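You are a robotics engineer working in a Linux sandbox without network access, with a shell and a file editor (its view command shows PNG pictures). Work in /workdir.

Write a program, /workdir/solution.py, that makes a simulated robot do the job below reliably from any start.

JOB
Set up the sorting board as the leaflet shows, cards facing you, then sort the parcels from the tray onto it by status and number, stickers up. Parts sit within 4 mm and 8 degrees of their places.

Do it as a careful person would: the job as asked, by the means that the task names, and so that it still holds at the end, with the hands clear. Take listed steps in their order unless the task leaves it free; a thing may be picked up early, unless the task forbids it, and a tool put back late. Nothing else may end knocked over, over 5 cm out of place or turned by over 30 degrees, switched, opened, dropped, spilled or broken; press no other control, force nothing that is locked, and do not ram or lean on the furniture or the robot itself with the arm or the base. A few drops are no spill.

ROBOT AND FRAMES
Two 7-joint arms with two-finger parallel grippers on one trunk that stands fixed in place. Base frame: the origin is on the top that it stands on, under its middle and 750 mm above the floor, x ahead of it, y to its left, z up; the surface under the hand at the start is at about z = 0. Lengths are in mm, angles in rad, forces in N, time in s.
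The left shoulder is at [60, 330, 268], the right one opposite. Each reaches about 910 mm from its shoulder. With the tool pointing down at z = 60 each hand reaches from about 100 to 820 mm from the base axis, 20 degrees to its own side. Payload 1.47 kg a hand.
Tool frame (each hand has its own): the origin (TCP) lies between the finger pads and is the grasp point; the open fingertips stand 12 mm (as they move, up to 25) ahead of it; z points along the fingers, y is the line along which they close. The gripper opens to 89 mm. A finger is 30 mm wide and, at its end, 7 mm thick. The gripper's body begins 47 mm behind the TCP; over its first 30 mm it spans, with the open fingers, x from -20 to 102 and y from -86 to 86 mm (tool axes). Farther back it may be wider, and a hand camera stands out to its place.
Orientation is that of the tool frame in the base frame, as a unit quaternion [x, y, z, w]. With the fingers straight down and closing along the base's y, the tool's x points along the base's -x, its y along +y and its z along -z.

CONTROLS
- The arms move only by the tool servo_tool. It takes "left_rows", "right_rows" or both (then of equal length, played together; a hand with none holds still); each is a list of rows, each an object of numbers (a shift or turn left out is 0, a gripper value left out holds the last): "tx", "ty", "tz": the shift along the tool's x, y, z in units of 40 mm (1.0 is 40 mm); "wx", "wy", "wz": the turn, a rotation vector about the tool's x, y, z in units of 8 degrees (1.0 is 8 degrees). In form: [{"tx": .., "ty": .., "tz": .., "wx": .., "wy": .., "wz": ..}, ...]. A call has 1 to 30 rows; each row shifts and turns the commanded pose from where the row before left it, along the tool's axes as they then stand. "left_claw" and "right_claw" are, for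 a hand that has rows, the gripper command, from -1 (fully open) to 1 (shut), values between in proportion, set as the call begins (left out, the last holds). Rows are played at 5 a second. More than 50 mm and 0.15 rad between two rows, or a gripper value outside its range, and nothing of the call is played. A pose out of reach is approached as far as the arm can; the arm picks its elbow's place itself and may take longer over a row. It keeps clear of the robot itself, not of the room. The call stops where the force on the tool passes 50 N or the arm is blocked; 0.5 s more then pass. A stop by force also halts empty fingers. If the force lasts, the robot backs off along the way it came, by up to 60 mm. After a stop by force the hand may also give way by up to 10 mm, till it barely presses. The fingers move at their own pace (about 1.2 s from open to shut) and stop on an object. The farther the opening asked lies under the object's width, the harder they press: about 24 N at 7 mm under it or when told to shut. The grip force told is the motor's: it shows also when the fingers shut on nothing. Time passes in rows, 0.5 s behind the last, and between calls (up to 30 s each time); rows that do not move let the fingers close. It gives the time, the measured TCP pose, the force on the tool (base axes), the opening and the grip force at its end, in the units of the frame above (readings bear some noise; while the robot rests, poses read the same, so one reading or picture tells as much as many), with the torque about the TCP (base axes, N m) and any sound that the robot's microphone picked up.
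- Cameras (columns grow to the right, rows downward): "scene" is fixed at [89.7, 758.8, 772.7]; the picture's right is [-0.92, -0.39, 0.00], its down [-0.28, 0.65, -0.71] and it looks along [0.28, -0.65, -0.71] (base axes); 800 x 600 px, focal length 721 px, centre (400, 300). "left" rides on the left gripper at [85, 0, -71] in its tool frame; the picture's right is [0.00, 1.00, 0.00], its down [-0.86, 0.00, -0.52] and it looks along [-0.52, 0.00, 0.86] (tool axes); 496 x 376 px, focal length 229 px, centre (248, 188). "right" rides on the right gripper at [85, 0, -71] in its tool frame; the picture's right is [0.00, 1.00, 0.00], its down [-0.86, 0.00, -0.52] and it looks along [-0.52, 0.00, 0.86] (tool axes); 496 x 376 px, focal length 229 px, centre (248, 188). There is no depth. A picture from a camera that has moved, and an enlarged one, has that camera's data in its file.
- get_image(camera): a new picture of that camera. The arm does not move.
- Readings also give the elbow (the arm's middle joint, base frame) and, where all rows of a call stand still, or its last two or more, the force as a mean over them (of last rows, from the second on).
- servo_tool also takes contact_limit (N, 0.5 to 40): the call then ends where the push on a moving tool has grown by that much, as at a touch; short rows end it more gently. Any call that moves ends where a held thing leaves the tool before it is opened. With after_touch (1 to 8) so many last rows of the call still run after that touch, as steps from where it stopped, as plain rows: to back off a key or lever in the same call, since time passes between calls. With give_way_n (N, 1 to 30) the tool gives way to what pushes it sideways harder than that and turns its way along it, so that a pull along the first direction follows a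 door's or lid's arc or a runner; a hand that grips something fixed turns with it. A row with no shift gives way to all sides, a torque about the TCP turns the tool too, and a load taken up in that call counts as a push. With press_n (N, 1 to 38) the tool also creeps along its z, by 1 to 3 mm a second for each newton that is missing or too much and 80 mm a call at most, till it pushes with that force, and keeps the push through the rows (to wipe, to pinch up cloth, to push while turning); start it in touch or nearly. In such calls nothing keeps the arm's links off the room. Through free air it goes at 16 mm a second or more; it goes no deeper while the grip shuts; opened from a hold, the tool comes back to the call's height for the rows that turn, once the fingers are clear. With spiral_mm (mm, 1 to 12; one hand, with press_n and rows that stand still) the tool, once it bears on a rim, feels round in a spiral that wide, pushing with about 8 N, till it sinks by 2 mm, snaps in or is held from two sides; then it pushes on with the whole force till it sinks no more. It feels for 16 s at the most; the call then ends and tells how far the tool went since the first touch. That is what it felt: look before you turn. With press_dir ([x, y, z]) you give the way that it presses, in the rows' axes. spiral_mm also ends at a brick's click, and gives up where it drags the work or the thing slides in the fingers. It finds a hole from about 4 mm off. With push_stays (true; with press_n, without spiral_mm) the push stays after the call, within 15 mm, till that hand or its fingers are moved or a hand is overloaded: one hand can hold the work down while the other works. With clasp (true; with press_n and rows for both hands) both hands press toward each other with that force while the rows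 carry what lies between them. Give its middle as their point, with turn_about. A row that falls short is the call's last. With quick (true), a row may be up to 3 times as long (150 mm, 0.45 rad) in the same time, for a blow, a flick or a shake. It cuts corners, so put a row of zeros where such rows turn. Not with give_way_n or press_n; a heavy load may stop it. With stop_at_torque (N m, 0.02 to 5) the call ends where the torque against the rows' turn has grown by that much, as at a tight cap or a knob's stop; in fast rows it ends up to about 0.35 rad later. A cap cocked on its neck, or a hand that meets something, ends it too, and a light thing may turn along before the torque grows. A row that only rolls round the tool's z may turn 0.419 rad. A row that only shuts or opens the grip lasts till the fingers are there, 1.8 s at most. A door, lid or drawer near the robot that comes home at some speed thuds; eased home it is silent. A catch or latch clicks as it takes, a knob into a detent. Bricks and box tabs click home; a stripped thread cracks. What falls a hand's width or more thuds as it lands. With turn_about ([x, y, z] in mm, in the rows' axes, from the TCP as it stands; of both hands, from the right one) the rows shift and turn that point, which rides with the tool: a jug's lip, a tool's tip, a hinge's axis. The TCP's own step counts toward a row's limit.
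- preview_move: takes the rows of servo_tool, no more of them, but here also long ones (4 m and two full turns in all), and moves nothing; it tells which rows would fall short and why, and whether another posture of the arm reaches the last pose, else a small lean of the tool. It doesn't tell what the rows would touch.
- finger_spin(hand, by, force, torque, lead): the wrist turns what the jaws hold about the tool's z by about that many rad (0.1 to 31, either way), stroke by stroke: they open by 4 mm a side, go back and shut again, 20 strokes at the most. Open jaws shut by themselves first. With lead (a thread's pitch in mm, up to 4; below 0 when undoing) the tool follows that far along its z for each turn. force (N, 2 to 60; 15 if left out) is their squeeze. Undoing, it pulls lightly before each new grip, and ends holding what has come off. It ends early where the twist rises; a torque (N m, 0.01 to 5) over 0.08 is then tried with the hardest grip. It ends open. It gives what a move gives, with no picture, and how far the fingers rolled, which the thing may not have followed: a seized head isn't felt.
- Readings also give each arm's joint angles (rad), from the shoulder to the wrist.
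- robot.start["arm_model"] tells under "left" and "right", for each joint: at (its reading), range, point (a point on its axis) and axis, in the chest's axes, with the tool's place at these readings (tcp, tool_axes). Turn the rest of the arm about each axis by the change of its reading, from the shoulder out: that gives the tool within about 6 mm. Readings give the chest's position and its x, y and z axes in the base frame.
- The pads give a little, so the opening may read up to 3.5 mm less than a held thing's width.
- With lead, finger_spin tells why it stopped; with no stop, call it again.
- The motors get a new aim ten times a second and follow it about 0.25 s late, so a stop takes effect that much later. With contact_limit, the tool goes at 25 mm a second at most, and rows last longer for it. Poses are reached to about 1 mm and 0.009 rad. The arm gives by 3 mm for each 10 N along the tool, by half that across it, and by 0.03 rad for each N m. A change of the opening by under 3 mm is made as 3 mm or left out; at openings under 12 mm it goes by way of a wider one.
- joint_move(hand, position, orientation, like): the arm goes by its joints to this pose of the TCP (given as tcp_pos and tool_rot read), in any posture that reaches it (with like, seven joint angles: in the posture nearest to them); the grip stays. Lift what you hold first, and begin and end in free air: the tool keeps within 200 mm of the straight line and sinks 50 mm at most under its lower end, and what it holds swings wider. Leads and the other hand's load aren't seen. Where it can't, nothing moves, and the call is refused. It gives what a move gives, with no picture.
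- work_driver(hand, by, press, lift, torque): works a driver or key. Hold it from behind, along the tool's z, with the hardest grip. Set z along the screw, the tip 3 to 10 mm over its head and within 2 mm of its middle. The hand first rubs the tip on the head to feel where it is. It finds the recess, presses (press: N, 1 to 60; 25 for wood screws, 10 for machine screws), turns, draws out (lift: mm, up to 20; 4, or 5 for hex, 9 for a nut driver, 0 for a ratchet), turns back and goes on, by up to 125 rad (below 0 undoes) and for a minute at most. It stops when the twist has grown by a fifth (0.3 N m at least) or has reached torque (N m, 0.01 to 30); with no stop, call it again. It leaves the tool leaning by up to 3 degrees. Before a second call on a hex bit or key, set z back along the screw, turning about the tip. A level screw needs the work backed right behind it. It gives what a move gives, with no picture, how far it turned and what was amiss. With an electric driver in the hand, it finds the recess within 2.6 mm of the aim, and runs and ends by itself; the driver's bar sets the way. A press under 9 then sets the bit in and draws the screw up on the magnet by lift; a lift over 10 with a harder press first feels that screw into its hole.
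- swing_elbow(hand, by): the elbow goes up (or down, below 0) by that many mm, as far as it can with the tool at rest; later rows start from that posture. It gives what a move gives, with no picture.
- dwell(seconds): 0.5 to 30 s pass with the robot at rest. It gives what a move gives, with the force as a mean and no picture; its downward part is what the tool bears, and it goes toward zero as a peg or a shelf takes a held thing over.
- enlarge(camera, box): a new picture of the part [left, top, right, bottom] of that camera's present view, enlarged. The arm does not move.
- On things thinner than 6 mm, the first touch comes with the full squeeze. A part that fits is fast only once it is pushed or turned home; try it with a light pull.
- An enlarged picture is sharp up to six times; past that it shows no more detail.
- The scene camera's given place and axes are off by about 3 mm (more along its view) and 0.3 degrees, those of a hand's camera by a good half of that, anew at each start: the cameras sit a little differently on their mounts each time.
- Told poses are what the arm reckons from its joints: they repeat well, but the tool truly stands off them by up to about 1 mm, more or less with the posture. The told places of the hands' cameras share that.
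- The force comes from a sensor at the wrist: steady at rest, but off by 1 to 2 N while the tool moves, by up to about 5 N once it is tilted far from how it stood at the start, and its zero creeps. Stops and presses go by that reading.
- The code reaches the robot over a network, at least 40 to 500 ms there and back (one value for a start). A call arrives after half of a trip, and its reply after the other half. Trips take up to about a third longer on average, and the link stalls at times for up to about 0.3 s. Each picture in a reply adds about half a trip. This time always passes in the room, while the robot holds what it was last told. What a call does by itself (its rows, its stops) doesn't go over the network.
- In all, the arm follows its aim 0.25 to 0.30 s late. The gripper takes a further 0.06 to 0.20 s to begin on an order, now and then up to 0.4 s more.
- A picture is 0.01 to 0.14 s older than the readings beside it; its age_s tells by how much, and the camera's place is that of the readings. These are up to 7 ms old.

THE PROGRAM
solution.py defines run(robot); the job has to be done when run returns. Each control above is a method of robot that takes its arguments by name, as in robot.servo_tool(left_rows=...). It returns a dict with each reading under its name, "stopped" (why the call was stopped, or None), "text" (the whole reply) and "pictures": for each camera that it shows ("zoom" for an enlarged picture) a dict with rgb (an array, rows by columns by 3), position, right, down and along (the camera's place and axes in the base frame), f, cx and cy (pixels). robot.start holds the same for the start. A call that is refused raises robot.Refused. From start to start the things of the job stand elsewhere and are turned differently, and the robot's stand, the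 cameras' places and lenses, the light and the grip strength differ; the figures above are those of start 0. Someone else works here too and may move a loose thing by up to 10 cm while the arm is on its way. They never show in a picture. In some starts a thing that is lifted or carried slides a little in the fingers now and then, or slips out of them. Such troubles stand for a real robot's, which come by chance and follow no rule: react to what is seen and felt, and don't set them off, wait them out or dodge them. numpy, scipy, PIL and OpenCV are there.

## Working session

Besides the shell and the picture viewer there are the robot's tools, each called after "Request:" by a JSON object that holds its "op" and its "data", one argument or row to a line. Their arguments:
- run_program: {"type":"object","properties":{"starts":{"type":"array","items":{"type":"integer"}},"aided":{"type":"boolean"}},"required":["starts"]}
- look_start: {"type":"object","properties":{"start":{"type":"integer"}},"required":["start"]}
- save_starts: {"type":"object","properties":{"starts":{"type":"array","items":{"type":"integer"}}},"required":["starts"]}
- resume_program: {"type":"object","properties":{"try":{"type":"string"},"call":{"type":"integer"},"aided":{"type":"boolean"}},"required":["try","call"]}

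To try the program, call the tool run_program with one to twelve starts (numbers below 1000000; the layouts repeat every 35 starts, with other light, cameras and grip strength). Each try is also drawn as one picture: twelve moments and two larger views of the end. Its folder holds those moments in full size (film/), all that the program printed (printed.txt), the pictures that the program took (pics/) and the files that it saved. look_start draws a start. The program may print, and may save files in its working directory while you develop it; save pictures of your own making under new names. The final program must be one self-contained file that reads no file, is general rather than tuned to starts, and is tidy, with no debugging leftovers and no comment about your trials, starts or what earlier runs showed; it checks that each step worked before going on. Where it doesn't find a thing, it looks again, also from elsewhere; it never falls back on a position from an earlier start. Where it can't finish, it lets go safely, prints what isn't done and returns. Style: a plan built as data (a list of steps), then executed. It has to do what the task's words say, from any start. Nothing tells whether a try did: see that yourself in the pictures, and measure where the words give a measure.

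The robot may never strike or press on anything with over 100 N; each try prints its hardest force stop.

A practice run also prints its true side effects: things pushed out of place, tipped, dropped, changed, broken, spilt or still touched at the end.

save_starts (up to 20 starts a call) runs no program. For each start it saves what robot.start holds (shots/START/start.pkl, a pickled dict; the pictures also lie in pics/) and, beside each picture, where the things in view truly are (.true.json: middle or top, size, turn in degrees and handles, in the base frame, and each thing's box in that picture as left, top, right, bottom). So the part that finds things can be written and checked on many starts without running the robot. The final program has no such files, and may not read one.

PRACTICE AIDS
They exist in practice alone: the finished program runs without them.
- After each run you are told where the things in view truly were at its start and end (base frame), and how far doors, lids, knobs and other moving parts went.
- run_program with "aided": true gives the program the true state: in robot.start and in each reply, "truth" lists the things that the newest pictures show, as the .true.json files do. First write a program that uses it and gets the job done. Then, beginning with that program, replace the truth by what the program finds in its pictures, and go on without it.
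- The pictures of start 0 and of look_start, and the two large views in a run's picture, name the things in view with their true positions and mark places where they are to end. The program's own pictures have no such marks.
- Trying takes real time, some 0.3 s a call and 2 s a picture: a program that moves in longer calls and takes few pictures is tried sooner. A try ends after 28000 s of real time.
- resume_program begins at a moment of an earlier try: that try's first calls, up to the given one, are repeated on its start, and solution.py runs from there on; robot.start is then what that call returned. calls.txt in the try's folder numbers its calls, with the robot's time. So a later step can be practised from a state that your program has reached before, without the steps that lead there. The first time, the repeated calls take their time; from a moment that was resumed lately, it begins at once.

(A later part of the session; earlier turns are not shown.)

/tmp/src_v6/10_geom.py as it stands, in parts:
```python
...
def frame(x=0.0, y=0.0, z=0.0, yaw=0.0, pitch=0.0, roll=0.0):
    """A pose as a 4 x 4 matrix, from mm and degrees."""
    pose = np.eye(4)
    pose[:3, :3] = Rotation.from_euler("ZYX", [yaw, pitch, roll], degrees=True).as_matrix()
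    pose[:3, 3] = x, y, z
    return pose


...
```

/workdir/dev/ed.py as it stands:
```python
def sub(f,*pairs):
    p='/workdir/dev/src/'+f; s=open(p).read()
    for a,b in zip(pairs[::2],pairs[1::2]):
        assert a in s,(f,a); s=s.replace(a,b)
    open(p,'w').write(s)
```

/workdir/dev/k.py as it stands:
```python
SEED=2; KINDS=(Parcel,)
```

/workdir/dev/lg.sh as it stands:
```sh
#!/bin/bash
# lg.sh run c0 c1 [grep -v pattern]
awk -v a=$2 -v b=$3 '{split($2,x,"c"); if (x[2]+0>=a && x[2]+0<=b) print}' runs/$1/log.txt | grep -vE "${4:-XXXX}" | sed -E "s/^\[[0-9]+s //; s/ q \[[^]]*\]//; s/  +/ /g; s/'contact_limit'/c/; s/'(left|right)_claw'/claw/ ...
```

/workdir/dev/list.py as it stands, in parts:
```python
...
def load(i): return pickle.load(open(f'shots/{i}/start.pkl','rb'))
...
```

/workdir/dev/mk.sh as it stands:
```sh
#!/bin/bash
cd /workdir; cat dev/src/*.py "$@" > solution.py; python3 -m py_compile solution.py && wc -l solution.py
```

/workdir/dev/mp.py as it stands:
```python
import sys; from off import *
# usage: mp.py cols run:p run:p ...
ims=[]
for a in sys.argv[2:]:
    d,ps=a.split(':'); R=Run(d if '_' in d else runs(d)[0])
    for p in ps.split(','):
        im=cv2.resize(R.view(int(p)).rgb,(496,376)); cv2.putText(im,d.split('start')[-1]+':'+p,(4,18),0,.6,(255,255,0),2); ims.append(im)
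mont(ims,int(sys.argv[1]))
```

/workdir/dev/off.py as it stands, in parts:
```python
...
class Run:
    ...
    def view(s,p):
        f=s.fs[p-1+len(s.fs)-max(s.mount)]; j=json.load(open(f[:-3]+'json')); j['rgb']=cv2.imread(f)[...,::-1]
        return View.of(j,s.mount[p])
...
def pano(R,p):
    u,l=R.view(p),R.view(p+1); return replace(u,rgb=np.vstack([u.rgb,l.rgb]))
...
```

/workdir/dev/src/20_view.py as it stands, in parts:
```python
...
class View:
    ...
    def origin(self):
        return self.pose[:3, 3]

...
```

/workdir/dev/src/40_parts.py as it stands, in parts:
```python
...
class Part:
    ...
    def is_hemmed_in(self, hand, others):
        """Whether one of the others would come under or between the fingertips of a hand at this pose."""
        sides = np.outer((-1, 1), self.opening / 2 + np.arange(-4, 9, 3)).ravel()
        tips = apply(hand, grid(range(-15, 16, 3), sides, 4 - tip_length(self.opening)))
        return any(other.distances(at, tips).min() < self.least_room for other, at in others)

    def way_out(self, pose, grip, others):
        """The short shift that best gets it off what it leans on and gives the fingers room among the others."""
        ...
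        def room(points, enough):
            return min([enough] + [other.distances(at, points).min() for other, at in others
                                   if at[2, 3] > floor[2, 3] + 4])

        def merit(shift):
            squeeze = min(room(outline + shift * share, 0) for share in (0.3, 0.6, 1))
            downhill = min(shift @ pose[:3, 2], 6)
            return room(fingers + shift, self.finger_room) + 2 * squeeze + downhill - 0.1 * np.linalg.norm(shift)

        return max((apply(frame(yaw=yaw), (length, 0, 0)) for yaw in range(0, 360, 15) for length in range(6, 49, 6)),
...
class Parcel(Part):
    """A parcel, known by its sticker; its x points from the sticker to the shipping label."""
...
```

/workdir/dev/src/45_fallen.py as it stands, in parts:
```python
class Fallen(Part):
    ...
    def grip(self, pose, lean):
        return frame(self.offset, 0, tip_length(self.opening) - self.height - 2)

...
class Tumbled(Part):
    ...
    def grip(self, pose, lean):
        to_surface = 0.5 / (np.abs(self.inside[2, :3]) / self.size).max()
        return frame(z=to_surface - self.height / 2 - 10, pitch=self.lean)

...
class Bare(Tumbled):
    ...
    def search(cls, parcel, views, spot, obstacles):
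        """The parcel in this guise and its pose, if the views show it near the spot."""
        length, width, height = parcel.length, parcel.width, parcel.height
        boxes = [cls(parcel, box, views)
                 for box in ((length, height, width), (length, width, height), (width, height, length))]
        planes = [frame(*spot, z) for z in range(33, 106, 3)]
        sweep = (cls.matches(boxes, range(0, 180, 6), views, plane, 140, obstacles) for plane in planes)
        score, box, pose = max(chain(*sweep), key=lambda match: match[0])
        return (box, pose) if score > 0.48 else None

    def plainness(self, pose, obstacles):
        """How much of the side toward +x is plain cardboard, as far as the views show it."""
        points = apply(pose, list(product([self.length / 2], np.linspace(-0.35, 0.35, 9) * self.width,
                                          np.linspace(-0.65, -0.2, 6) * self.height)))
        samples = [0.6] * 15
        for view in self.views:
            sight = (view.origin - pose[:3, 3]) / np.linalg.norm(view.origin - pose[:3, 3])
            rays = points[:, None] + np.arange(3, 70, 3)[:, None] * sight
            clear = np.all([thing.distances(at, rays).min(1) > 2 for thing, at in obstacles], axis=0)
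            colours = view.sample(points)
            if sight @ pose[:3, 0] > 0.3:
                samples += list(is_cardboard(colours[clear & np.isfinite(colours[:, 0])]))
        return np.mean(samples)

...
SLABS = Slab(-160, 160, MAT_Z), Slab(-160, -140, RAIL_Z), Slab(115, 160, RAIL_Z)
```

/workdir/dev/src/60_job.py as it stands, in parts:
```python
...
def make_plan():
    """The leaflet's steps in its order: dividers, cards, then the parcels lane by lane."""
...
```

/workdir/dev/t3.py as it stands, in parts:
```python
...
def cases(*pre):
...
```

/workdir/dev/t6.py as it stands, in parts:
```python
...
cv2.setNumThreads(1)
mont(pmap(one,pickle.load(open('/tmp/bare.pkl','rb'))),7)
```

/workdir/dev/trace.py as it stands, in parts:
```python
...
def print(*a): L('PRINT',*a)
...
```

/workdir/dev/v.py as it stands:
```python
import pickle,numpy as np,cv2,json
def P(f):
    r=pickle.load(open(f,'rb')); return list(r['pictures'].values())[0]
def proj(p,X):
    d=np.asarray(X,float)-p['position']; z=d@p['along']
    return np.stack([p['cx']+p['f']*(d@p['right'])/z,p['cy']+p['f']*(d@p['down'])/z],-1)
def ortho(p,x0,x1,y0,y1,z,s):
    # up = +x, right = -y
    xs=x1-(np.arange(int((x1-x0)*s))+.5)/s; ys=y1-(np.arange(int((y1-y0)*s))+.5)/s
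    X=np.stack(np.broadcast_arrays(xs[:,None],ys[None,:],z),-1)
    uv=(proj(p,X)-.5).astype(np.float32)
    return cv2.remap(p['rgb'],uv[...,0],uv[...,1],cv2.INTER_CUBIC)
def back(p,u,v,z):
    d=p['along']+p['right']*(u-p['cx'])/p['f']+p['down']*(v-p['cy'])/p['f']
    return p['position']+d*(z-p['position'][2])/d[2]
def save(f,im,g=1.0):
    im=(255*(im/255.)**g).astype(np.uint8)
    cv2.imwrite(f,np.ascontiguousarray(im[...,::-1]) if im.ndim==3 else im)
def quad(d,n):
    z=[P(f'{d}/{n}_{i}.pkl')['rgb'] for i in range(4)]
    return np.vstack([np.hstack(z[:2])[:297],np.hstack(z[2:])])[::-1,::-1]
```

Request:
{"op": "run_program", "data": {
  "starts": [1,4,9,13],
  "aided": true
}}

```text
start 1: the program ran to its end; ended at 1928 s after 1123 calls; force stops 0; side effects: none; picture: runs/043_start1/film.png
truly, at the start (base frame, mm): sorting board middle [356.0, -2.0, 16.0], turned -91.0 degrees; short divider middle [350.0, -270.0, 31.0], turned -90.0 degrees; short divider middle [350.0, -304.0, 31.0], turned -90.0 degrees; short divider middle [350.0, -338.0, 31.0], turned -90.0 degrees; short divider middle [350.0, -372.0, 31.0], turned -90.0 degrees; short divider middle [351.0, -406.0, 31.0], turned -90.0 degrees; lane card middle [555.0, -382.0, 43.0], turned -90.0 degrees; lane card middle [517.0, -294.0, 43.0], turned -90.0 degrees; lane card middle [555.0, -294.0, 43.0], turned -90.0 degrees; lane card middle [517.0, -382.0, 43.0], turned -90.0 degrees; small parcel middle [461.0, 293.0, 25.0], turned -91.0 degrees; small parcel middle [249.0, 449.0, 22.0], turned -86.0 degrees; small parcel middle [249.0, 293.0, 28.0], turned -91.0 degrees; small parcel middle [461.0, 371.0, 25.0], turned -94.0 degrees; small parcel middle [461.0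, 527.0, 21.0], turned -93.0 degrees; small parcel middle [355.0, 449.0, 27.0], turned -88.0 degrees
truly, at the end (base frame, mm): sorting board middle [356.0, -2.0, 16.0], turned -91.0 degrees; short divider middle [346.0, 198.0, 37.0], turned -91.0 degrees; short divider middle [345.0, 98.0, 37.0], turned -91.0 degrees; short divider middle [344.0, -1.0, 37.0], turned -91.0 degrees; short divider middle [343.0, -103.0, 37.0], turned -91.0 degrees; short divider middle [341.0, -202.0, 37.0], turned -91.0 degrees; lane card middle [555.0, -380.0, 43.0], turned -90.0 degrees; lane card middle [517.0, -292.0, 43.0], turned -90.0 degrees; lane card middle [555.0, -292.0, 43.0], turned -90.0 degrees; lane card middle [517.0, -380.0, 43.0], turned -90.0 degrees; small parcel middle [432.0, 145.0, 35.0], turned -91.0 degrees; small parcel middle [346.0, 146.0, 32.0], turned -92.0 degrees; small parcel middle [258.0, 149.0, 38.0], turned -91.0 degrees; small parcel middle [429.0, 45.0, 35.0], turned -89.0 degrees; small parcel middle [345.0, 47.0, 31.0], turned -90.0 degrees; small parcel middle [262.0, 48.0, 37.0], turned -89.0 degrees

start 4: the program ran to its end; ended at 942 s after 570 calls; force stops 0; side effects: none; picture: runs/043_start4/film.png
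truly, at the start (base frame, mm): sorting board middle [360.0, 11.0, 16.0], turned -90.0 degrees; short divider middle [325.0, -265.0, 31.0], turned -89.0 degrees; short divider middle [326.0, -299.0, 31.0], turned -89.0 degrees; short divider middle [326.0, -333.0, 31.0], turned -89.0 degrees; short divider middle [327.0, -367.0, 31.0], turned -89.0 degrees; short divider middle [328.0, -401.0, 31.0], turned -89.0 degrees; lane card middle [532.0, -373.0, 43.0], turned -89.0 degrees; lane card middle [492.0, -286.0, 43.0], turned -89.0 degrees; lane card middle [530.0, -285.0, 43.0], turned -89.0 degrees; lane card middle [494.0, -374.0, 43.0], turned -89.0 degrees; small parcel middle [461.0, 293.0, 25.0], turned -91.0 degrees; small parcel middle [249.0, 449.0, 22.0], turned -86.0 degrees; small parcel middle [249.0, 293.0, 28.0], turned -91.0 degrees; small parcel middle [461.0, 371.0, 25.0], turned -94.0 degrees; small parcel middle [461.0, 527.0, 21.0], turned -93.0 degrees; small parcel middle [355.0, 449.0, 27.0], turned -88.0 degrees
truly, at the end (base frame, mm): sorting board middle [360.0, 11.0, 16.0], turned -90.0 degrees; short divider middle [346.0, 210.0, 37.0], turned -90.0 degrees; short divider middle [346.0, 111.0, 37.0], turned -90.0 degrees; short divider middle [347.0, 11.0, 37.0], turned -90.0 degrees; short divider middle [348.0, -89.0, 37.0], turned -90.0 degrees; short divider middle [349.0, -189.0, 37.0], turned -90.0 degrees; lane card middle [532.0, -373.0, 43.0], turned -89.0 degrees; lane card middle [493.0, -285.0, 43.0], turned -89.0 degrees; lane card middle [531.0, -285.0, 43.0], turned -89.0 degrees; lane card middle [494.0, -373.0, 43.0], turned -89.0 degrees; small parcel middle [432.0, 159.0, 35.0], turned -90.0 degrees; small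 parcel middle [347.0, 158.0, 32.0], turned -90.0 degrees; small parcel middle [306.0, -131.0, 38.0], turned 90.0 degrees; small parcel middle [461.0, 371.0, 25.0], turned -94.0 degrees; small parcel middle [461.0, 527.0, 21.0], turned -93.0 degrees; small parcel middle [355.0, 449.0, 27.0], turned -88.0 degrees

start 9: the program ran to its end; ended at 824 s after 586 calls; force stops 0; side effects: none; picture: runs/043_start9/film.png
truly, at the start (base frame, mm): sorting board middle [360.0, 0.0, 16.0], turned -90.0 degrees; short divider middle [346.0, -277.0, 31.0], turned -88.0 degrees; short divider middle [348.0, -311.0, 31.0], turned -88.0 degrees; short divider middle [349.0, -345.0, 31.0], turned -88.0 degrees; short divider middle [350.0, -379.0, 31.0], turned -88.0 degrees; short divider middle [352.0, -413.0, 31.0], turned -88.0 degrees; lane card middle [555.0, -381.0, 43.0], turned -88.0 degrees; lane card middle [514.0, -295.0, 43.0], turned -88.0 degrees; lane card middle [552.0, -293.0, 43.0], turned -88.0 degrees; lane card middle [518.0, -383.0, 43.0], turned -88.0 degrees; small parcel middle [461.0, 293.0, 25.0], turned -91.0 degrees; small parcel middle [249.0, 449.0, 22.0], turned -86.0 degrees; small parcel middle [249.0, 293.0, 28.0], turned -91.0 degrees; small parcel middle [461.0, 371.0, 25.0], turned -94.0 degrees; small parcel middle [461.0, 527.0, 21.0], turned -93.0 degrees; small parcel middle [355.0, 449.0, 27.0], turned -88.0 degrees
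truly, at the end (base frame, mm): sorting board middle [360.0, 0.0, 16.0], turned -90.0 degrees; short divider middle [348.0, 201.0, 37.0], turned -90.0 degrees; short divider middle [347.0, 101.0, 37.0], turned -90.0 degrees; short divider middle [347.0, 0.0, 37.0], turned -90.0 degrees; short divider middle [346.0, -99.0, 37.0], turned -90.0 degrees; short divider middle [347.0, -200.0, 37.0], turned -91.0 degrees; lane card middle [555.0, -381.0, 43.0], turned -88.0 degrees; lane card middle [514.0, -295.0, 43.0], turned -88.0 degrees; lane card middle [552.0, -293.0, 43.0], turned -88.0 degrees; lane card middle [517.0, -382.0, 43.0], turned -88.0 degrees; small parcel middle [434.0, 150.0, 35.0], turned -90.0 degrees; small parcel middle [349.0, 149.0, 32.0], turned -91.0 degrees; small parcel middle [303.0, -138.0, 38.0], turned 90.0 degrees; small parcel middle [461.0, 371.0, 25.0], turned -94.0 degrees; small parcel middle [461.0, 527.0, 21.0], turned -93.0 degrees; small parcel middle [355.0, 449.0, 27.0], turned -88.0 degrees

start 13: the program ran to its end; ended at 742 s after 472 calls; force stops 0; side effects: none; picture: runs/043_start13/film.png
truly, at the start (base frame, mm): sorting board middle [321.0, 57.0, 16.0], turned -90.0 degrees; short divider middle [308.0, -207.0, 31.0], turned -87.0 degrees; short divider middle [310.0, -241.0, 31.0], turned -87.0 degrees; short divider middle [311.0, -275.0, 31.0], turned -87.0 degrees; short divider middle [313.0, -309.0, 31.0], turned -87.0 degrees; short divider middle [315.0, -343.0, 31.0], turned -87.0 degrees; lane card middle [518.0, -309.0, 43.0], turned -87.0 degrees; lane card middle [476.0, -223.0, 43.0], turned -87.0 degrees; lane card middle [514.0, -222.0, 43.0], turned -87.0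 degrees; lane card middle [480.0, -311.0, 43.0], turned -87.0 degrees; small parcel middle [461.0, 343.0, 25.0], turned -91.0 degrees; small parcel middle [249.0, 499.0, 22.0], turned -86.0 degrees; small parcel middle [249.0, 343.0, 28.0], turned -91.0 degrees; small parcel middle [461.0, 421.0, 25.0], turned -94.0 degrees; small parcel middle [461.0, 577.0, 21.0], turned -93.0 degrees; small parcel middle [355.0, 499.0, 27.0], turned -88.0 degrees
truly, at the end (base frame, mm): sorting board middle [321.0, 56.0, 16.0], turned -90.0 degrees; short divider middle [310.0, 257.0, 37.0], turned -90.0 degrees; short divider middle [308.0, 157.0, 37.0], turned -90.0 degrees; short divider middle [308.0, 57.0, 37.0], turned -91.0 degrees; short divider middle [309.0, -43.0, 37.0], turned -91.0 degrees; short divider middle [307.0, -143.0, 37.0], turned -90.0 degrees; lane card middle [518.0, -309.0, 43.0], turned -88.0 degrees; lane card middle [476.0, -223.0, 43.0], turned -88.0 degrees; lane card middle [514.0, -221.0, 43.0], turned -88.0 degrees; lane card middle [480.0, -310.0, 43.0], turned -88.0 degrees; small parcel middle [396.0, 206.0, 35.0], turned -90.0 degrees; small parcel middle [252.0, 187.0, 32.0], turned -90.0 degrees; small parcel middle [249.0, 343.0, 28.0], turned -91.0 degrees; small parcel middle [461.0, 421.0, 25.0], turned -94.0 degrees; small parcel middle [461.0, 577.0, 21.0], turned -93.0 degrees; small parcel middle [355.0, 499.0, 27.0], turned -88.0 degrees
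```

```bash
cd /workdir; python3 dev/dr.py 043; cat dev/sh.sh; for s in 4 9 13; do grep -E "PRINT| find |DROP" runs/043_start$s/log.txt | tail -22 | cut -c1-200; echo; done
```

```text
== 043_start1 
c238 p79 y1 422 228 36 -90 61 | S b
c317 p107 y2 301 291 59 -88 45 | S b
c396 p136 y3 225 296 29 -54 90 | S b S m S b slip
c647 p247 b2 452 375 42 -108 90 | S b
c738 p283 b3 242 139 85 -88 0 |
c786 p300 g1 346 146 32 -92 0 |
c836 p317 g2 346 146 32 -92 0 |
c884 p334 g3 258 149 38 -91 0 |
c935 p351 r1 432 145 35 -91 0 | S b m t
c1058 p395 r2 346 146 32 -92 0 | S b
== 043_start13 
c199 p65 y1 433 321 33 -91 22 | S b
c279 p95 y2 255 199 32 -89 0 | m m m m m m m FAIL
== 043_start4 
c219 p72 y1 397 168 39 -171 90 | S b
c313 p111 y2 287 183 41 -155 90 | S b
c423 p166 y3 241 309 29 -52 90 | S b UNSEEN FAIL
== 043_start9 
c199 p65 y1 404 169 39 -170 90 | S b m t
c327 p116 y2 254 423 31 100 90 | S b
c435 p168 y3 233 316 29 30 90 | S b UNSEEN FAIL
#!/bin/bash
W=230 /workdir/dev/lg.sh $1 $2 $3 "${4:-TRUTH|XXXX}" | sed -E 's/ F \[[^]]*\]//; s/hand out of reach, approached as far as the arm can: row [0-9]+//; s/(choose_grip|pick|lower|fit|in_hand)([^<]*) <.*->/\1\2 ->/; s/ board <.*//' | cut -c1-${W:-140}
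[376s c220 p72] PRINT yellow parcel 1: dropped on purpose
[405s c247 p90]    find  yellow parcel 1 -> (tumbled yellow parcel 1, <395.2 166.3 60.0 0.0 0.0 0.0>)
[460s c265 p94] PRINT yellow parcel 1: it had fallen over
[474s c276 p101]    find  yellow parcel 1 -> (yellow parcel 1, <302.5 -136.2 53.8 -0.3 -0.1 0.0>)
[518s c303 p110]    find  yellow parcel 2 -> (yellow parcel 2, <245.0 447.8 37.7 5.6 -0.0 -0.0>)
[540s c313 p111] DROP yellow parcel 2
[542s c314 p111] PRINT yellow parcel 2: dropped on purpose
[582s c357 p145]    find  yellow parcel 2 -> (tumbled yellow parcel 2, <286.8 182.8 66.0 0.0 0.0 0.0>)
[641s c375 p149] PRINT yellow parcel 2: it had fallen over
[656s c386 p156]    find  yellow parcel 2 -> (yellow parcel 2, <302.6 -141.1 47.8 2.1 -0.0 -0.0>)
[699s c413 p165]    find  yellow parcel 3 -> (yellow parcel 3, <248.4 290.6 50.5 -0.1 0.1 0.1>)
[719s c423 p166] DROP yellow parcel 3
[721s c424 p166] PRINT yellow parcel 3: dropped on purpose
[759s c465 p198]    find  yellow parcel 3 -> (tumbled yellow parcel 3, <241.2 307.1 51.0 0.0 0.0 0.0>)
[824s c483 p202] PRINT yellow parcel 3: it had fallen over
[941s c570 p262] PRINT yellow parcel 3: no yellow parcel 3 is to be seen
[941s c570 p262] PRINT yellow parcel 3: skip
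[941s c570 p262] PRINT yellow parcel 3: skip
[941s c570 p262] PRINT yellow parcel 3: skip
[941s c570 p262] PRINT yellow parcel 3: skip
[941s c570 p262] PRINT yellow parcel 3: skip
[941s c570 p262] PRINT FAILED yellow parcel 3

[369s c247 p89] PRINT yellow parcel 1: it had fallen over
[380s c258 p96]    find  yellow parcel 1 -> (yellow parcel 1, <300.2 -141.6 54.7 -1.1 -0.1 0.0>)
[413s c277 p99] PRINT yellow parcel 1: the fingers met something
[423s c288 p106]    find  yellow parcel 1 -> (yellow parcel 1, <307.9 -150.4 54.6 -1.2 -0.0 0.0>)
[466s c317 p115]    find  yellow parcel 2 -> (yellow parcel 2, <245.7 450.0 37.8 5.5 -0.1 0.0>)
[483s c327 p116] DROP yellow parcel 2
[485s c328 p116] PRINT yellow parcel 2: dropped on purpose
[514s c368 p147]    find  yellow parcel 2 -> (tumbled yellow parcel 2, <253.8 422.2 54.0 0.0 0.0 0.0>)
[570s c387 p151] PRINT yellow parcel 2: it had fallen over
[581s c398 p158]    find  yellow parcel 2 -> (yellow parcel 2, <302.0 -148.8 47.8 179.0 0.0 -0.0>)
[623s c425 p167]    find  yellow parcel 3 -> (yellow parcel 3, <249.0 292.7 49.6 -0.2 0.0 0.1>)
[640s c435 p168] DROP yellow parcel 3
[642s c436 p168] PRINT yellow parcel 3: dropped on purpose
[671s c487 p210]    find  yellow parcel 3 -> (tumbled yellow parcel 3, <234.4 316.1 48.0 6.0 0.0 0.0>)
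[729s c505 p214] PRINT yellow parcel 3: it had fallen over
[824s c586 p268] PRINT yellow parcel 3: no yellow parcel 3 is to be seen
[824s c586 p268] PRINT yellow parcel 3: skip
[824s c586 p268] PRINT yellow parcel 3: skip
[824s c586 p268] PRINT yellow parcel 3: skip
[824s c586 p268] PRINT yellow parcel 3: skip
[824s c586 p268] PRINT yellow parcel 3: skip
[824s c586 p268] PRINT FAILED yellow parcel 3

[308s c200 p65] PRINT yellow parcel 1: dropped on purpose
[319s c213 p74]    find  yellow parcel 1 -> (tumbled yellow parcel 1, <432.2 329.3 51.6 -1.3 0.1 -21.7>)
[358s c231 p78] PRINT yellow parcel 1: it had fallen over
[368s c242 p85]    find  yellow parcel 1 -> (yellow parcel 1, <263.0 -94.6 55.7 -91.0 -0.0 0.1>)
[408s c269 p94]    find  yellow parcel 2 -> (yellow parcel 2, <245.2 499.8 38.4 5.5 0.0 -0.0>)
[428s c279 p95] DROP yellow parcel 2
[429s c280 p95] PRINT yellow parcel 2: dropped on purpose
[438s c291 p102]    find  yellow parcel 2 -> (yellow parcel 2, <252.9 199.2 48.7 2.6 0.0 -0.0>)
[470s c307 p105] PRINT yellow parcel 2: the yellow parcel 2 lay where it couldn't be gripped
[479s c318 p112]    find  yellow parcel 2 -> (yellow parcel 2, <253.4 188.1 48.5 1.6 0.1 -0.1>)
[510s c334 p115] PRINT yellow parcel 2: the yellow parcel 2 lay where it couldn't be gripped
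[520s c345 p122]    find  yellow parcel 2 -> (yellow parcel 2, <254.3 189.8 48.3 1.5 0.1 -0.0>)
[551s c361 p125] PRINT yellow parcel 2: the yellow parcel 2 lay where it couldn't be gripped
[561s c372 p132]    find  yellow parcel 2 -> (yellow parcel 2, <254.4 187.3 48.6 1.4 0.0 0.1>)
[591s c388 p135] PRINT yellow parcel 2: the yellow parcel 2 lay where it couldn't be gripped
[600s c399 p142]    find  yellow parcel 2 -> (yellow parcel 2, <254.5 187.5 48.4 1.5 0.1 0.0>)
[630s c415 p145] PRINT yellow parcel 2: the yellow parcel 2 lay where it couldn't be gripped
[639s c426 p152]    find  yellow parcel 2 -> (yellow parcel 2, <255.9 189.1 48.6 1.9 0.1 0.0>)
[683s c443 p155] PRINT yellow parcel 2: the yellow parcel 2 lay where it couldn't be gripped
[699s c455 p162]    find  yellow parcel 2 -> (yellow parcel 2, <249.6 188.0 48.6 2.5 0.1 -0.0>)
[742s c472 p165] PRINT yellow parcel 2: the yellow parcel 2 lay where it couldn't be gripped
[742s c472 p165] PRINT FAILED yellow parcel 2
```

```bash
cd /workdir; W=190 dev/sh.sh 043_start13 291 335; echo; W=170 dev/sh.sh 043_start4 483 505;echo; W=170 dev/sh.sh 043_start9 505 522
```

```text
c291 p102] bfit -> <233.9 198.1 48.5 2.6 0 0> [10 10 5 5] [10 10 5 5]
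c291 p102] find yellow parcel 2 -> (yellow parcel 2, <252.9 199.2 48.7 2.6 0 0>)
c291 p102] choose_grip yellow parcel 2 -> (17.73, left, <0 0 -8 0 0 0>, 0)
c292 p102] . s l 8 <252 198.9 135.3 2.7 0 -0.2> w 88.70 0
c293 p102] . s l 2 <253.3 200 100.6 2.8 0.2 0.3> w 88.70 0
c294 p103] bfit -> <234.1 197.8 50.4 2.8 0.2 0> [10 10 5 5] [10 10 5 5]
c294 p103] fit -> (<286.5 200.3 50.3 4.1 0.2 0>, ([15 0 0 0]))
c294 p103] >> make_room yellow parcel 2 <253.3 198.7 50.4 2.8 0 0> <0 0 -8 0 0 0>
c295 p103] . s l 3 <252.9 199.6 220.7 2.7 0 0.1> w 88.70 0
c296 p103] . j l 0 <190.8 199 388.1 0.1 -16 -0.1> w 88.70 0
c299 p105] . s l 1 {claw: 0.51} <190.8 199.1 388.4 0.1 -15.9 0> w 21.60 0
c300 p105] . s l 8 <254 198.7 134.8 2.7 -0.2 -0.1> w 21.60 0
c301 p105] . s l 2 <253 198.9 124.7 2.8 0.3 0.1> w 21.60 0
c302 p105] . s l 10 {c: 6} <253.1 198.6 82.2 2.9 -0.1 0> w 21.60 0
c303 p105] . s l 11 {c: 4} <253.6 198.1 75.2 2.9 0 0> w 21.60 0 stopped in row 8 TOUCH
c303 p105] lower -> 0.81
c304 p105] . s l 19 {'press_n': 6} <253.7 170.4 75 2.9 0 0.5> w 23.10 0
c305 p105] . s l 1 {claw: 0.3} <253.1 171 75.8 2.9 0 0.6> w 32.00 0
c306 p105] . s l 3 <253.8 168.9 133 2.9 -0.3 -0.1> w 31.30 0
c307 p105] . s l 1 {claw: -1} <253.8 168.8 132.9 2.8 -0.3 -0.1> w 88.70 0
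c307 p105] PRINT yellow parcel 2: the yellow parcel 2 lay where it couldn't be gripped
c307 p105] >> put yellow parcel 2
c308 p105] . s l 2 <254 169.4 220.3 2.9 -0.5 -0.2> w 88.70 0
c309 p105] . j l 0 <260.1 207.1 300.8 0.1 -24 -0.1> w 88.70 0
c311 p107] bfit -> <320.1 56.6 -0.2 -0.6 0 0> [31 28 34 28] [36 34 71 64]
c312 p108] bfit -> <311.9 208.1 50.4 -90.6 0 0> [0 0 0 0] [0 0 0 0]
c312 p108] inspect yellow parcel 2 False
c313 p108] . j l 0 <347.8 199.1 388.3 -0.2 -16.1 0> w 88.70 0
c316 p111] bfit -> <234.1 187.6 48.5 1.6 0.1 -0.1> [10 10 5 5] [10 10 5 5]
c317 p111] . s l 5 <257.7 196.7 388.5 -0.1 -16.1 0.1> w 88.70 0
c318 p112] bfit -> <234.7 187.7 48.4 1.6 0.1 -0.1> [10 10 5 5] [10 10 5 5]
c318 p112] find yellow parcel 2 -> (yellow parcel 2, <253.4 188.1 48.5 1.6 0.1 -0.1>)
c318 p112] choose_grip yellow parcel 2 -> (19.78, left, <0 0 -8 0 7 0>, 0)
c319 p112] . s l 8 <252.8 187.2 134.9 1.8 7 -0.3> w 88.70 0
c320 p112] . s l 2 <253.2 188.2 101.1 1.4 7.2 0.2> w 88.70 0
c321 p113] bfit -> <235 187.4 50.4 1.9 0.1 0.2> [10 10 5 5] [10 10 5 5]
c321 p113] fit -> (<287.6 189.2 50.3 3 0.1 0.2>, ([15 0 0 0]))
c321 p113] >> make_room yellow parcel 2 <254.3 188 50.3 1.9 0 0> <0 0 -8 0 7 0>
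c322 p113] . s l 3 <253.4 188.6 219.4 1.4 7 0.1> w 88.70 0
c323 p113] . j l 0 <191.7 188.3 388.7 0 -15.9 0> w 88.70 0
c326 p115] . s l 1 {claw: 0.51} <191.8 188.3 388.7 0 -15.9 -0.1> w 21.90 0
c327 p115] . s l 8 <255 188.8 135.2 2.1 -0.2 0.1> w 21.90 0
c328 p115] . s l 2 <254.3 187.6 124 2.1 -0.2 0.1> w 21.90 0
c329 p115] . s l 10 {c: 6} <254.2 188 82.5 1.6 0.5 -0.2> w 21.90 0
c330 p115] . s l 12 {c: 4} <254.5 187.3 75.4 2.1 0.3 0.2> w 21.90 0 stopped in row 8 TOUCH
c330 p115] lower -> 1.02
c331 p115] . s l 19 {'press_n': 6} <254 159.5 75.5 1.7 -0.1 0.5> w 23.10 0
c332 p115] . s l 1 {claw: 0.3} <253.9 161.7 74.8 1.6 0 1.1> w 31.60 0
c333 p115] . s l 4 <254.2 159.2 134.3 2.1 -0.2 0> w 31.30 0
c334 p115] . s l 1 {claw: -1} <254.3 159 134.2 2.1 -0.1 0> w 88.70 0
c334 p115] PRINT yellow parcel 2: the yellow parcel 2 lay where it couldn't be gripped
c334 p115] >> put yellow parcel 2
c335 p115] . s l 2 <253.9 158.5 219.6 2.1 -0.2 -0.1> w 88.70 0

c483 p202] . s l 1 {claw: -1} <305.2 -133.3 135.7 -90 -46.5 0.2> w 88.90 0
c483 p202] PRINT yellow parcel 3: it had fallen over
c483 p202] >> put yellow parcel 3
c484 p202] . s l 2 <304.9 -133 219.6 -90 -46.6 0.2> w 88.90 0
c485 p202] . j l 0 <213.2 157.6 300.4 -0.1 -24 -0.1> w 88.90 0
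c487 p204] bfit -> <358.8 8.7 0.1 0.2 0 -0.1> [27 24 36 26] [27 30 68 59]
c488 p205] bfit -> <257 159.3 63.3 90.2 0 0> [0 0 0 0] [0 0 0 0]
c488 p205] inspect yellow parcel 3 False
c489 p205] . j l 0 <348.5 -124.2 387.9 0 -16 0> w 88.90 0
c492 p207] . j l 0 <239.6 24.2 301.1 -0.2 -23.2 0.1> w 88.90 0
c494 p208] . j l 0 <253.2 106.1 302 0 -21.9 -0.2> w 88.90 0
c496 p209] . j l 0 <432.2 -9.1 316.1 -0.1 -9.6 0.1> w 88.90 0
c498 p210] . j l 0 <350.8 449.3 360.1 0.2 0 0.1> w 88.90 0
c499 p210] . j r 0 <432.7 -239 316.1 0.1 -9.5 -0.1> w 88.90 0
c501 p211] . j r 0 <253.2 -354.2 302.1 -0.1 -22.3 0> w 88.90 0
c503 p212] . j r 0 <239.6 -271.7 301.7 0 -23 0.1> w 88.90 0
c505 p213] . j r 0 <348.1 -151.3 388.1 0.4 -15.9 0> w 88.90 0

c505 p214] . s l 1 {claw: -1} <303.6 -142.3 135.7 -90.1 -47 -0.1> w 88.70 0
c505 p214] PRINT yellow parcel 3: it had fallen over
c505 p214] >> put yellow parcel 3
c506 p214] . s l 2 <303.2 -141.9 219.7 -90 -47 -0.2> w 88.70 0
c507 p214] . j l 0 <214 150.1 300.5 0.2 -24 -0.1> w 88.70 0
c509 p216] bfit -> <358.6 -0.5 0.1 -0.4 0 -0.1> [26 24 34 31] [27 30 72 71]
c510 p217] bfit -> <247.8 150.3 63.3 -0.4 0 0> [0 0 0 0] [0 0 0 0]
c510 p217] inspect yellow parcel 3 False
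c511 p217] . j l 0 <347.8 -134.1 388.4 0 -15.7 -0.1> w 88.70 0
c514 p219] . j l 0 <238.7 13.9 301.6 0 -22.8 -0.2> w 88.70 0
c516 p220] . j l 0 <250.6 96.2 301.9 0.1 -22.3 -0.4> w 88.70 0
c518 p221] . j l 0 <430.6 -18.9 315.4 -0.2 -9.4 0> w 88.70 0
c520 p222] . j l 0 <350.8 449.8 360.8 0 -0.2 0> w 88.70 0
c521 p222] . j r 0 <429.8 -249.7 316.4 0.2 -9.6 -0.1> w 88.70 0
```

```bash
cd /workdir/dev; grep "TRUTH small" ../runs/043_start4/log.txt | tail -3;  grep "TRUTH small" ../runs/043_start9/log.txt | tail -3; python3 mp.py 4 043_start4:206,207,208,210 043_start9:218,219,220,222; cat off.py; cat t3.py
```

```text
[814s c479 p202]    TRUTH small parcel 305.0 -146.0 72.0 90.0 155 49.0 67.0 48.0
[819s c480 p202]    TRUTH small parcel 305.0 -145.0 46.0 90.0 155 49.0 67.0 48.0
[821s c481 p202]    TRUTH small parcel 306.0 -131.0 38.0 90.0 180 49.0 67.0 48.0
[720s c501 p214]    TRUTH small parcel 303.0 -153.0 74.0 90.0 155 49.0 67.0 48.0
[725s c502 p214]    TRUTH small parcel 303.0 -152.0 46.0 90.0 155 49.0 67.0 48.0
[726s c503 p214]    TRUTH small parcel 303.0 -138.0 38.0 90.0 180 49.0 67.0 48.0
import sys,glob,time,pickle,re,json,os; sys.path.insert(0,'/workdir/dev')
from v import save
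exec(''.join(open(f).read() for f in sorted(glob.glob('/workdir/dev/src/*.py'))))
np.set_printoptions(suppress=True,precision=2,linewidth=200)
def S(x): return 'None' if x is None else '<'+' '.join(f'{v:.1f}' for v in [*x[:3,3],*Rotation.from_matrix(x[:3,:3]).as_euler('ZYX',degrees=True)])+'>'
def poses(l): return [frame(*map(float,x.split())) for x in re.findall(r'<([-\d. ]+)>',l)]
class Run:
    def __init__(s,d):
        s.d=d; s.fs=sorted([f for f in glob.glob(f'/workdir/runs/{d}/pics/*.png') if not f.split('/')[-1].startswith('000')],key=lambda f:int(f.split('/')[-1].split('_')[0]))
        s.lines=[l for l in open(f'/workdir/runs/{d}/log.txt') if l[0]=='[']; s.mount={}; s.hand={}; m={'l':np.eye(4),'r':np.eye(4)}; h='l'; hp=None
        k=re.search(r'RES=dict\(mounts=(\[.*?\])',open(f'/workdir/runs/{d}/solution.py').read())
        if k: m=dict(zip('lr',[frame(*x) for x in eval(k[1])]))
        for l in s.lines:
            p=s.p(l)
            for q in range(max(s.mount,default=0)+1,p+1): s.mount[q]=m[h]; s.hand[q]=hp
            k=re.search(r'\. [sj] (\w) ',l)
            if k: h=k[1]; hp=poses(l)[0]
            if 'camera_mount' in l and '->' in l: m[h]=poses(l.split('->')[1])[0]
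    def p(s,l): return int(re.search(r' p(\d+)\]',l)[1])
    def view(s,p):
        f=s.fs[p-1+len(s.fs)-max(s.mount)]; j=json.load(open(f[:-3]+'json')); j['rgb']=cv2.imread(f)[...,::-1]
        return View.of(j,s.mount[p])
    def grep(s,pat): return [(s.p(l),l) for l in s.lines if re.search(pat,l)]
def mont(ims,cols,f='/workdir/dev/a.png',g=.8):
    ims=[np.clip(i,0,255) for i in ims]; ims+=[ims[0]*0]*(-len(ims)%cols)
    save(f,np.vstack([np.hstack(ims[i:i+cols]) for i in range(0,len(ims),cols)]),g)
def pano(R,p):
    u,l=R.view(p),R.view(p+1); return replace(u,rgb=np.vstack([u.rgb,l.rgb]))
def runs(*pre): return [d.split('/')[-1] for p in pre for d in sorted(glob.glob(f'/workdir/runs/{p}_start*'))]
def pmap(f,xs):
    import multiprocessing as mp
    with mp.Pool(min(len(xs),os.cpu_count())) as P: return P.map(f,xs,1)
from off import *
def cases(*pre):
    out=[]
    for d in runs(*pre):
        R=Run(d); bal=None
        for i,l in enumerate(R.lines):
            if 'camera_mount' in l and '->' in l and bal is None: bal=white_balance(R.view(R.p(l)-5),poses(l.split('->')[1])[1]); board=poses(l.split('->')[1])[1]
            if '] DROP' in l:
                nxt=next(k for k in R.lines[i+1:] if ' find ' in k or 'to be seen' in k or 'True' in k or 'FAILED' in k)
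                out.append(dict(R=R,d=d,p=R.p(l),name=l.split('DROP')[1].strip(),hand=R.hand[R.p(l)+1] ,at=poses([k for k in R.lines[:i] if '. s ' in k][-1])[0],unseen='to be seen' in nxt,end=R.p(nxt),bal=bal,board=board,found=nxt))
    return out
if __name__=='__main__':
    ims=[]
    for c in cases('042'):
        if not c['unseen']: continue
        v=pano(c['R'],c['p']+4); ch=Chart(v,frame(c['at'][0,3],c['at'][1,3]+40,50),124,124,1.0).rgb[::-1,::-1]*c['bal']*1.3
        ch=np.ascontiguousarray(ch); cv2.putText(ch,f"{c['d'][9:]}:{c['p']} {c['name'][0]}{c['name'][-1]}",(2,14),0,.5,(255,255,0),1); ims.append(ch)
    mont(ims,6)
```

View /workdir/dev/a.png

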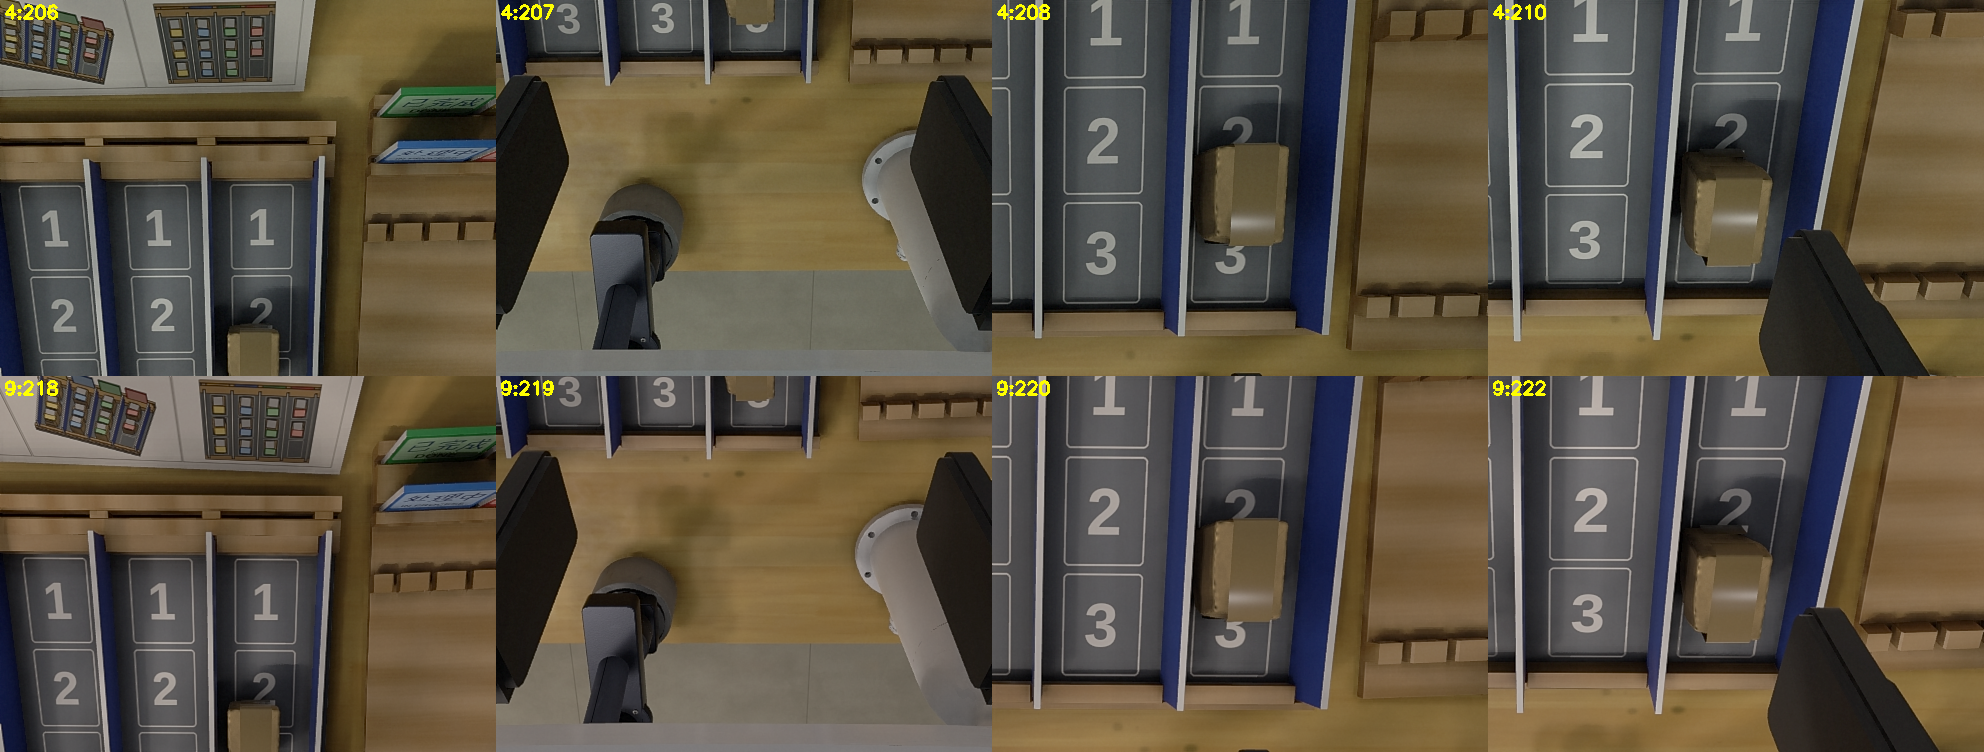

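```bash
cd /workdir/dev; cat > t7.py <<'E'
from t3 import *
D=pickle.load(open('/tmp/dims.pkl','rb'))
out=pickle.load(open('/tmp/bare.pkl','rb'))
out=[o for o in out if not o['tag'].startswith('N')]
cs=cases('043')
def add(c,p,spot,last,tag):
    R=c['R']; vs=[pano(R,p)]
    for q in range(p+2,last+1):
        v=R.view(q)
        if abs(v.origin[2]-400)<5 and all(np.linalg.norm(v.origin-o.origin)>50 for o in vs): vs.append(v)
    if len(vs)>3: out.append(dict(tag=tag,name=c['name'],dims=D[c['name']],spot=np.array(spot),board=c['board'],views=[((v.rgb*c['bal']).astype(np.float32),v.pose,v.f,v.centre) for v in vs]))
for c in cs:
    add(c,c['p']+4,c['at'][:2,3],c['end'],f"N{c['d'][9:]}:{c['p']} {c['name'][0]}{c['name'][-1]}")
add([c for c in cs if c['d']=='043_start4'][-1],206,(305,-145),212,'N4:206 y3')
add([c for c in cs if c['d']=='043_start9'][-1],218,(303,-152),224,'N9:218 y3')
pickle.dump(out,open('/tmp/bare.pkl','wb')); print([(o['tag'],len(o['views'])) for o in out])
E
python3 t7.py; sed -i "s/mont(pmap(one,pickle.load(open('\/tmp\/bare.pkl','rb'))),7)/mont(pmap(one,[o for o in pickle.load(open('\/tmp\/bare.pkl','rb')) if re.search(sys.argv[1],o['tag'])]),7)/" t6.py; OMP_NUM_THREADS=1 python3 t6.py N
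```

```text
[('0:65 y1', 7), ('0:149 y3', 3), ('0:266 b3', 6), ('0:322 g1', 6), ('1:83 y1', 7), ('1:148 y2', 6), ('1:423 b3', 5), ('1:553 g1', 7), ('1:606 g2', 6), ('2:75 y1', 6), ('2:248 y3', 3), ('2:283 b1', 6), ('2:359 b3', 3), ('27:102 y2', 6), ('27:308 b3', 3), ('27:373 g1', 3), ('27:506 g3', 3), ('27:597 r2', 4), ('3:65 y1', 6), ('3:346 b1', 7), ('3:404 b2', 7), ('3:493 g2', 6), ('3:576 r1', 7), ('7:83 y1', 8), ('7:179 y3', 3), ('7:331 b3', 3), ('7:477 r1', 9), ('N1:136 y3', 7), ('N1:247 b2', 7), ('N1:351 r1', 7), ('N4:72 y1', 7), ('N4:111 y2', 7), ('N4:166 y3', 7), ('N9:65 y1', 7), ('N9:116 y2', 7), ('N9:168 y3', 7), ('N4:206 y3', 6), ('N9:218 y3', 6)]
N1:136 y3 7 14 0.72 67x49 z48 | 0.29 67x49 z33 | [0, 6, 24, 21]
N1:247 b2 7 14 0.62 49x35 z78 | 0.41 49x35 z36 | [24, 24, 24, 0]
N1:351 r1 7 13 0.86 73x39 z60 | 0.35 73x39 z39 | [24, 0, 24, 23]
N4:72 y1 7 13 0.81 70x44 z60 | 0.28 70x50 z60 | [24, 24, 24, 0]
N4:166 y3 7 14 0.80 67x49 z51 | 0.26 49x49 z93 | [16, 0, 23, 2]
N4:111 y2 7 14 0.81 74x37 z66 | 0.21 74x37 z60 | [24, 14, 24, 0]
N9:65 y1 7 13 0.83 70x44 z60 | 0.28 70x50 z57 | [24, 8, 24, 0]
N9:116 y2 7 14 0.63 74x37 z54 | 0.27 74x53 z42 | [24, 0, 24, 20]
N9:168 y3 7 13 0.76 67x49 z48 | 0.23 49x49 z93 | [15, 0, 18, 7]
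N4:206 y3 6 12 0.48 67x49 z60 | 0.31 49x49 z81 | [24, 24, 24, 0]
N9:218 y3 6 13 0.46 67x49 z63 | 0.30 49x49 z81 | [24, 18, 21, 0]
```

View /workdir/dev/a.png

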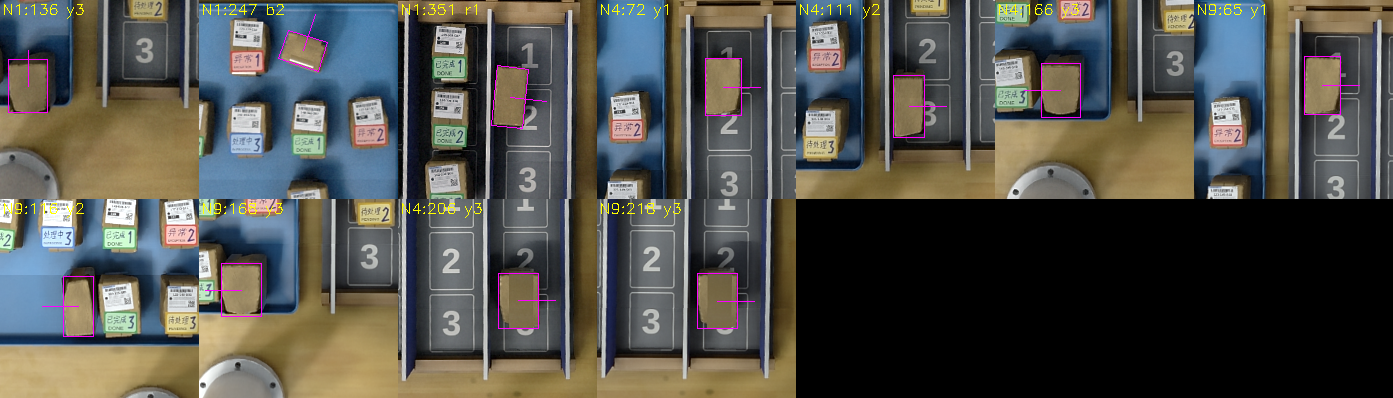

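```bash
cd /workdir/dev; python3 - <<'E'
from ed import sub
sub('45_fallen.py','if score > 0.48 else','if score > 0.41 else','samples = [0.6] * 15','samples = [0.7] * 15')
sub('40_parts.py','''            squeeze = min(room(outline + shift * share, 0) for share in (0.3, 0.6, 1))
            downhill = min(shift @ pose[:3, 2], 6)
            return room(fingers + shift, self.finger_room) + 2 * squeeze + downhill - 0.1 * np.linalg.norm(shift)
''','''            squeezes = [room(outline + shift * share, 0) for share in (0.3, 0.6, 1)]
            downhill = min(shift @ pose[:3, 2], 6)
            cost = np.linalg.norm(shift) * (0.1 + 0.2 * np.count_nonzero(squeezes)) - 2 * min(squeezes)
            return room(fingers + shift, self.finger_room) + downhill - cost
''')
E
cat > t8.py <<'E'
from off import *
board=frame(320.1,56.6,0,-0.6)
obs=[(s,board@s.place) for s in SLABS]+[(s.part,board@s.place@s.part.at_rest) for s in make_plan()[:5]]
P=Parcel('yellow',2); P.length,P.width,P.height,P.opening=74,53,36,61
for y in (186,192,199,215,222,228):
  for yaw in (0,8,25):
    pose=frame(253.3,y,50.4,yaw); g=P.grip(pose,0)
    print(y,yaw,P.is_hemmed_in(pose@g,obs),P.way_out(pose,g,obs))
E
python3 t8.py
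```

```text
186 0 True [12.   20.78  0.  ]
186 8 True [12.   20.78  0.  ]
186 25 True [-6.21 23.18  0.  ]
192 0 True [-9.   15.59  0.  ]
192 8 True [-9.   15.59  0.  ]
192 25 True [-9.   15.59  0.  ]
199 0 True [-8.49  8.49  0.  ]
199 8 True [-8.49  8.49  0.  ]
199 25 True [-8.49  8.49  0.  ]
215 0 False [ 8.49 -8.49  0.  ]
215 8 True [ 8.49 -8.49  0.  ]
215 25 True [ 8.49 -8.49  0.  ]
222 0 True [  9.   -15.59   0.  ]
222 8 True [  9.   -15.59   0.  ]
222 25 True [ -0. -12.   0.]
228 0 True [ 12.   -20.78   0.  ]
228 8 True [ 12.   -20.78   0.  ]
228 25 True [  6.21 -23.18   0.  ]
```

```bash
cd /workdir; dev/mk.sh dev/trace.py dev/drop.py dev/k.py
```

```text
1663 solution.py
```

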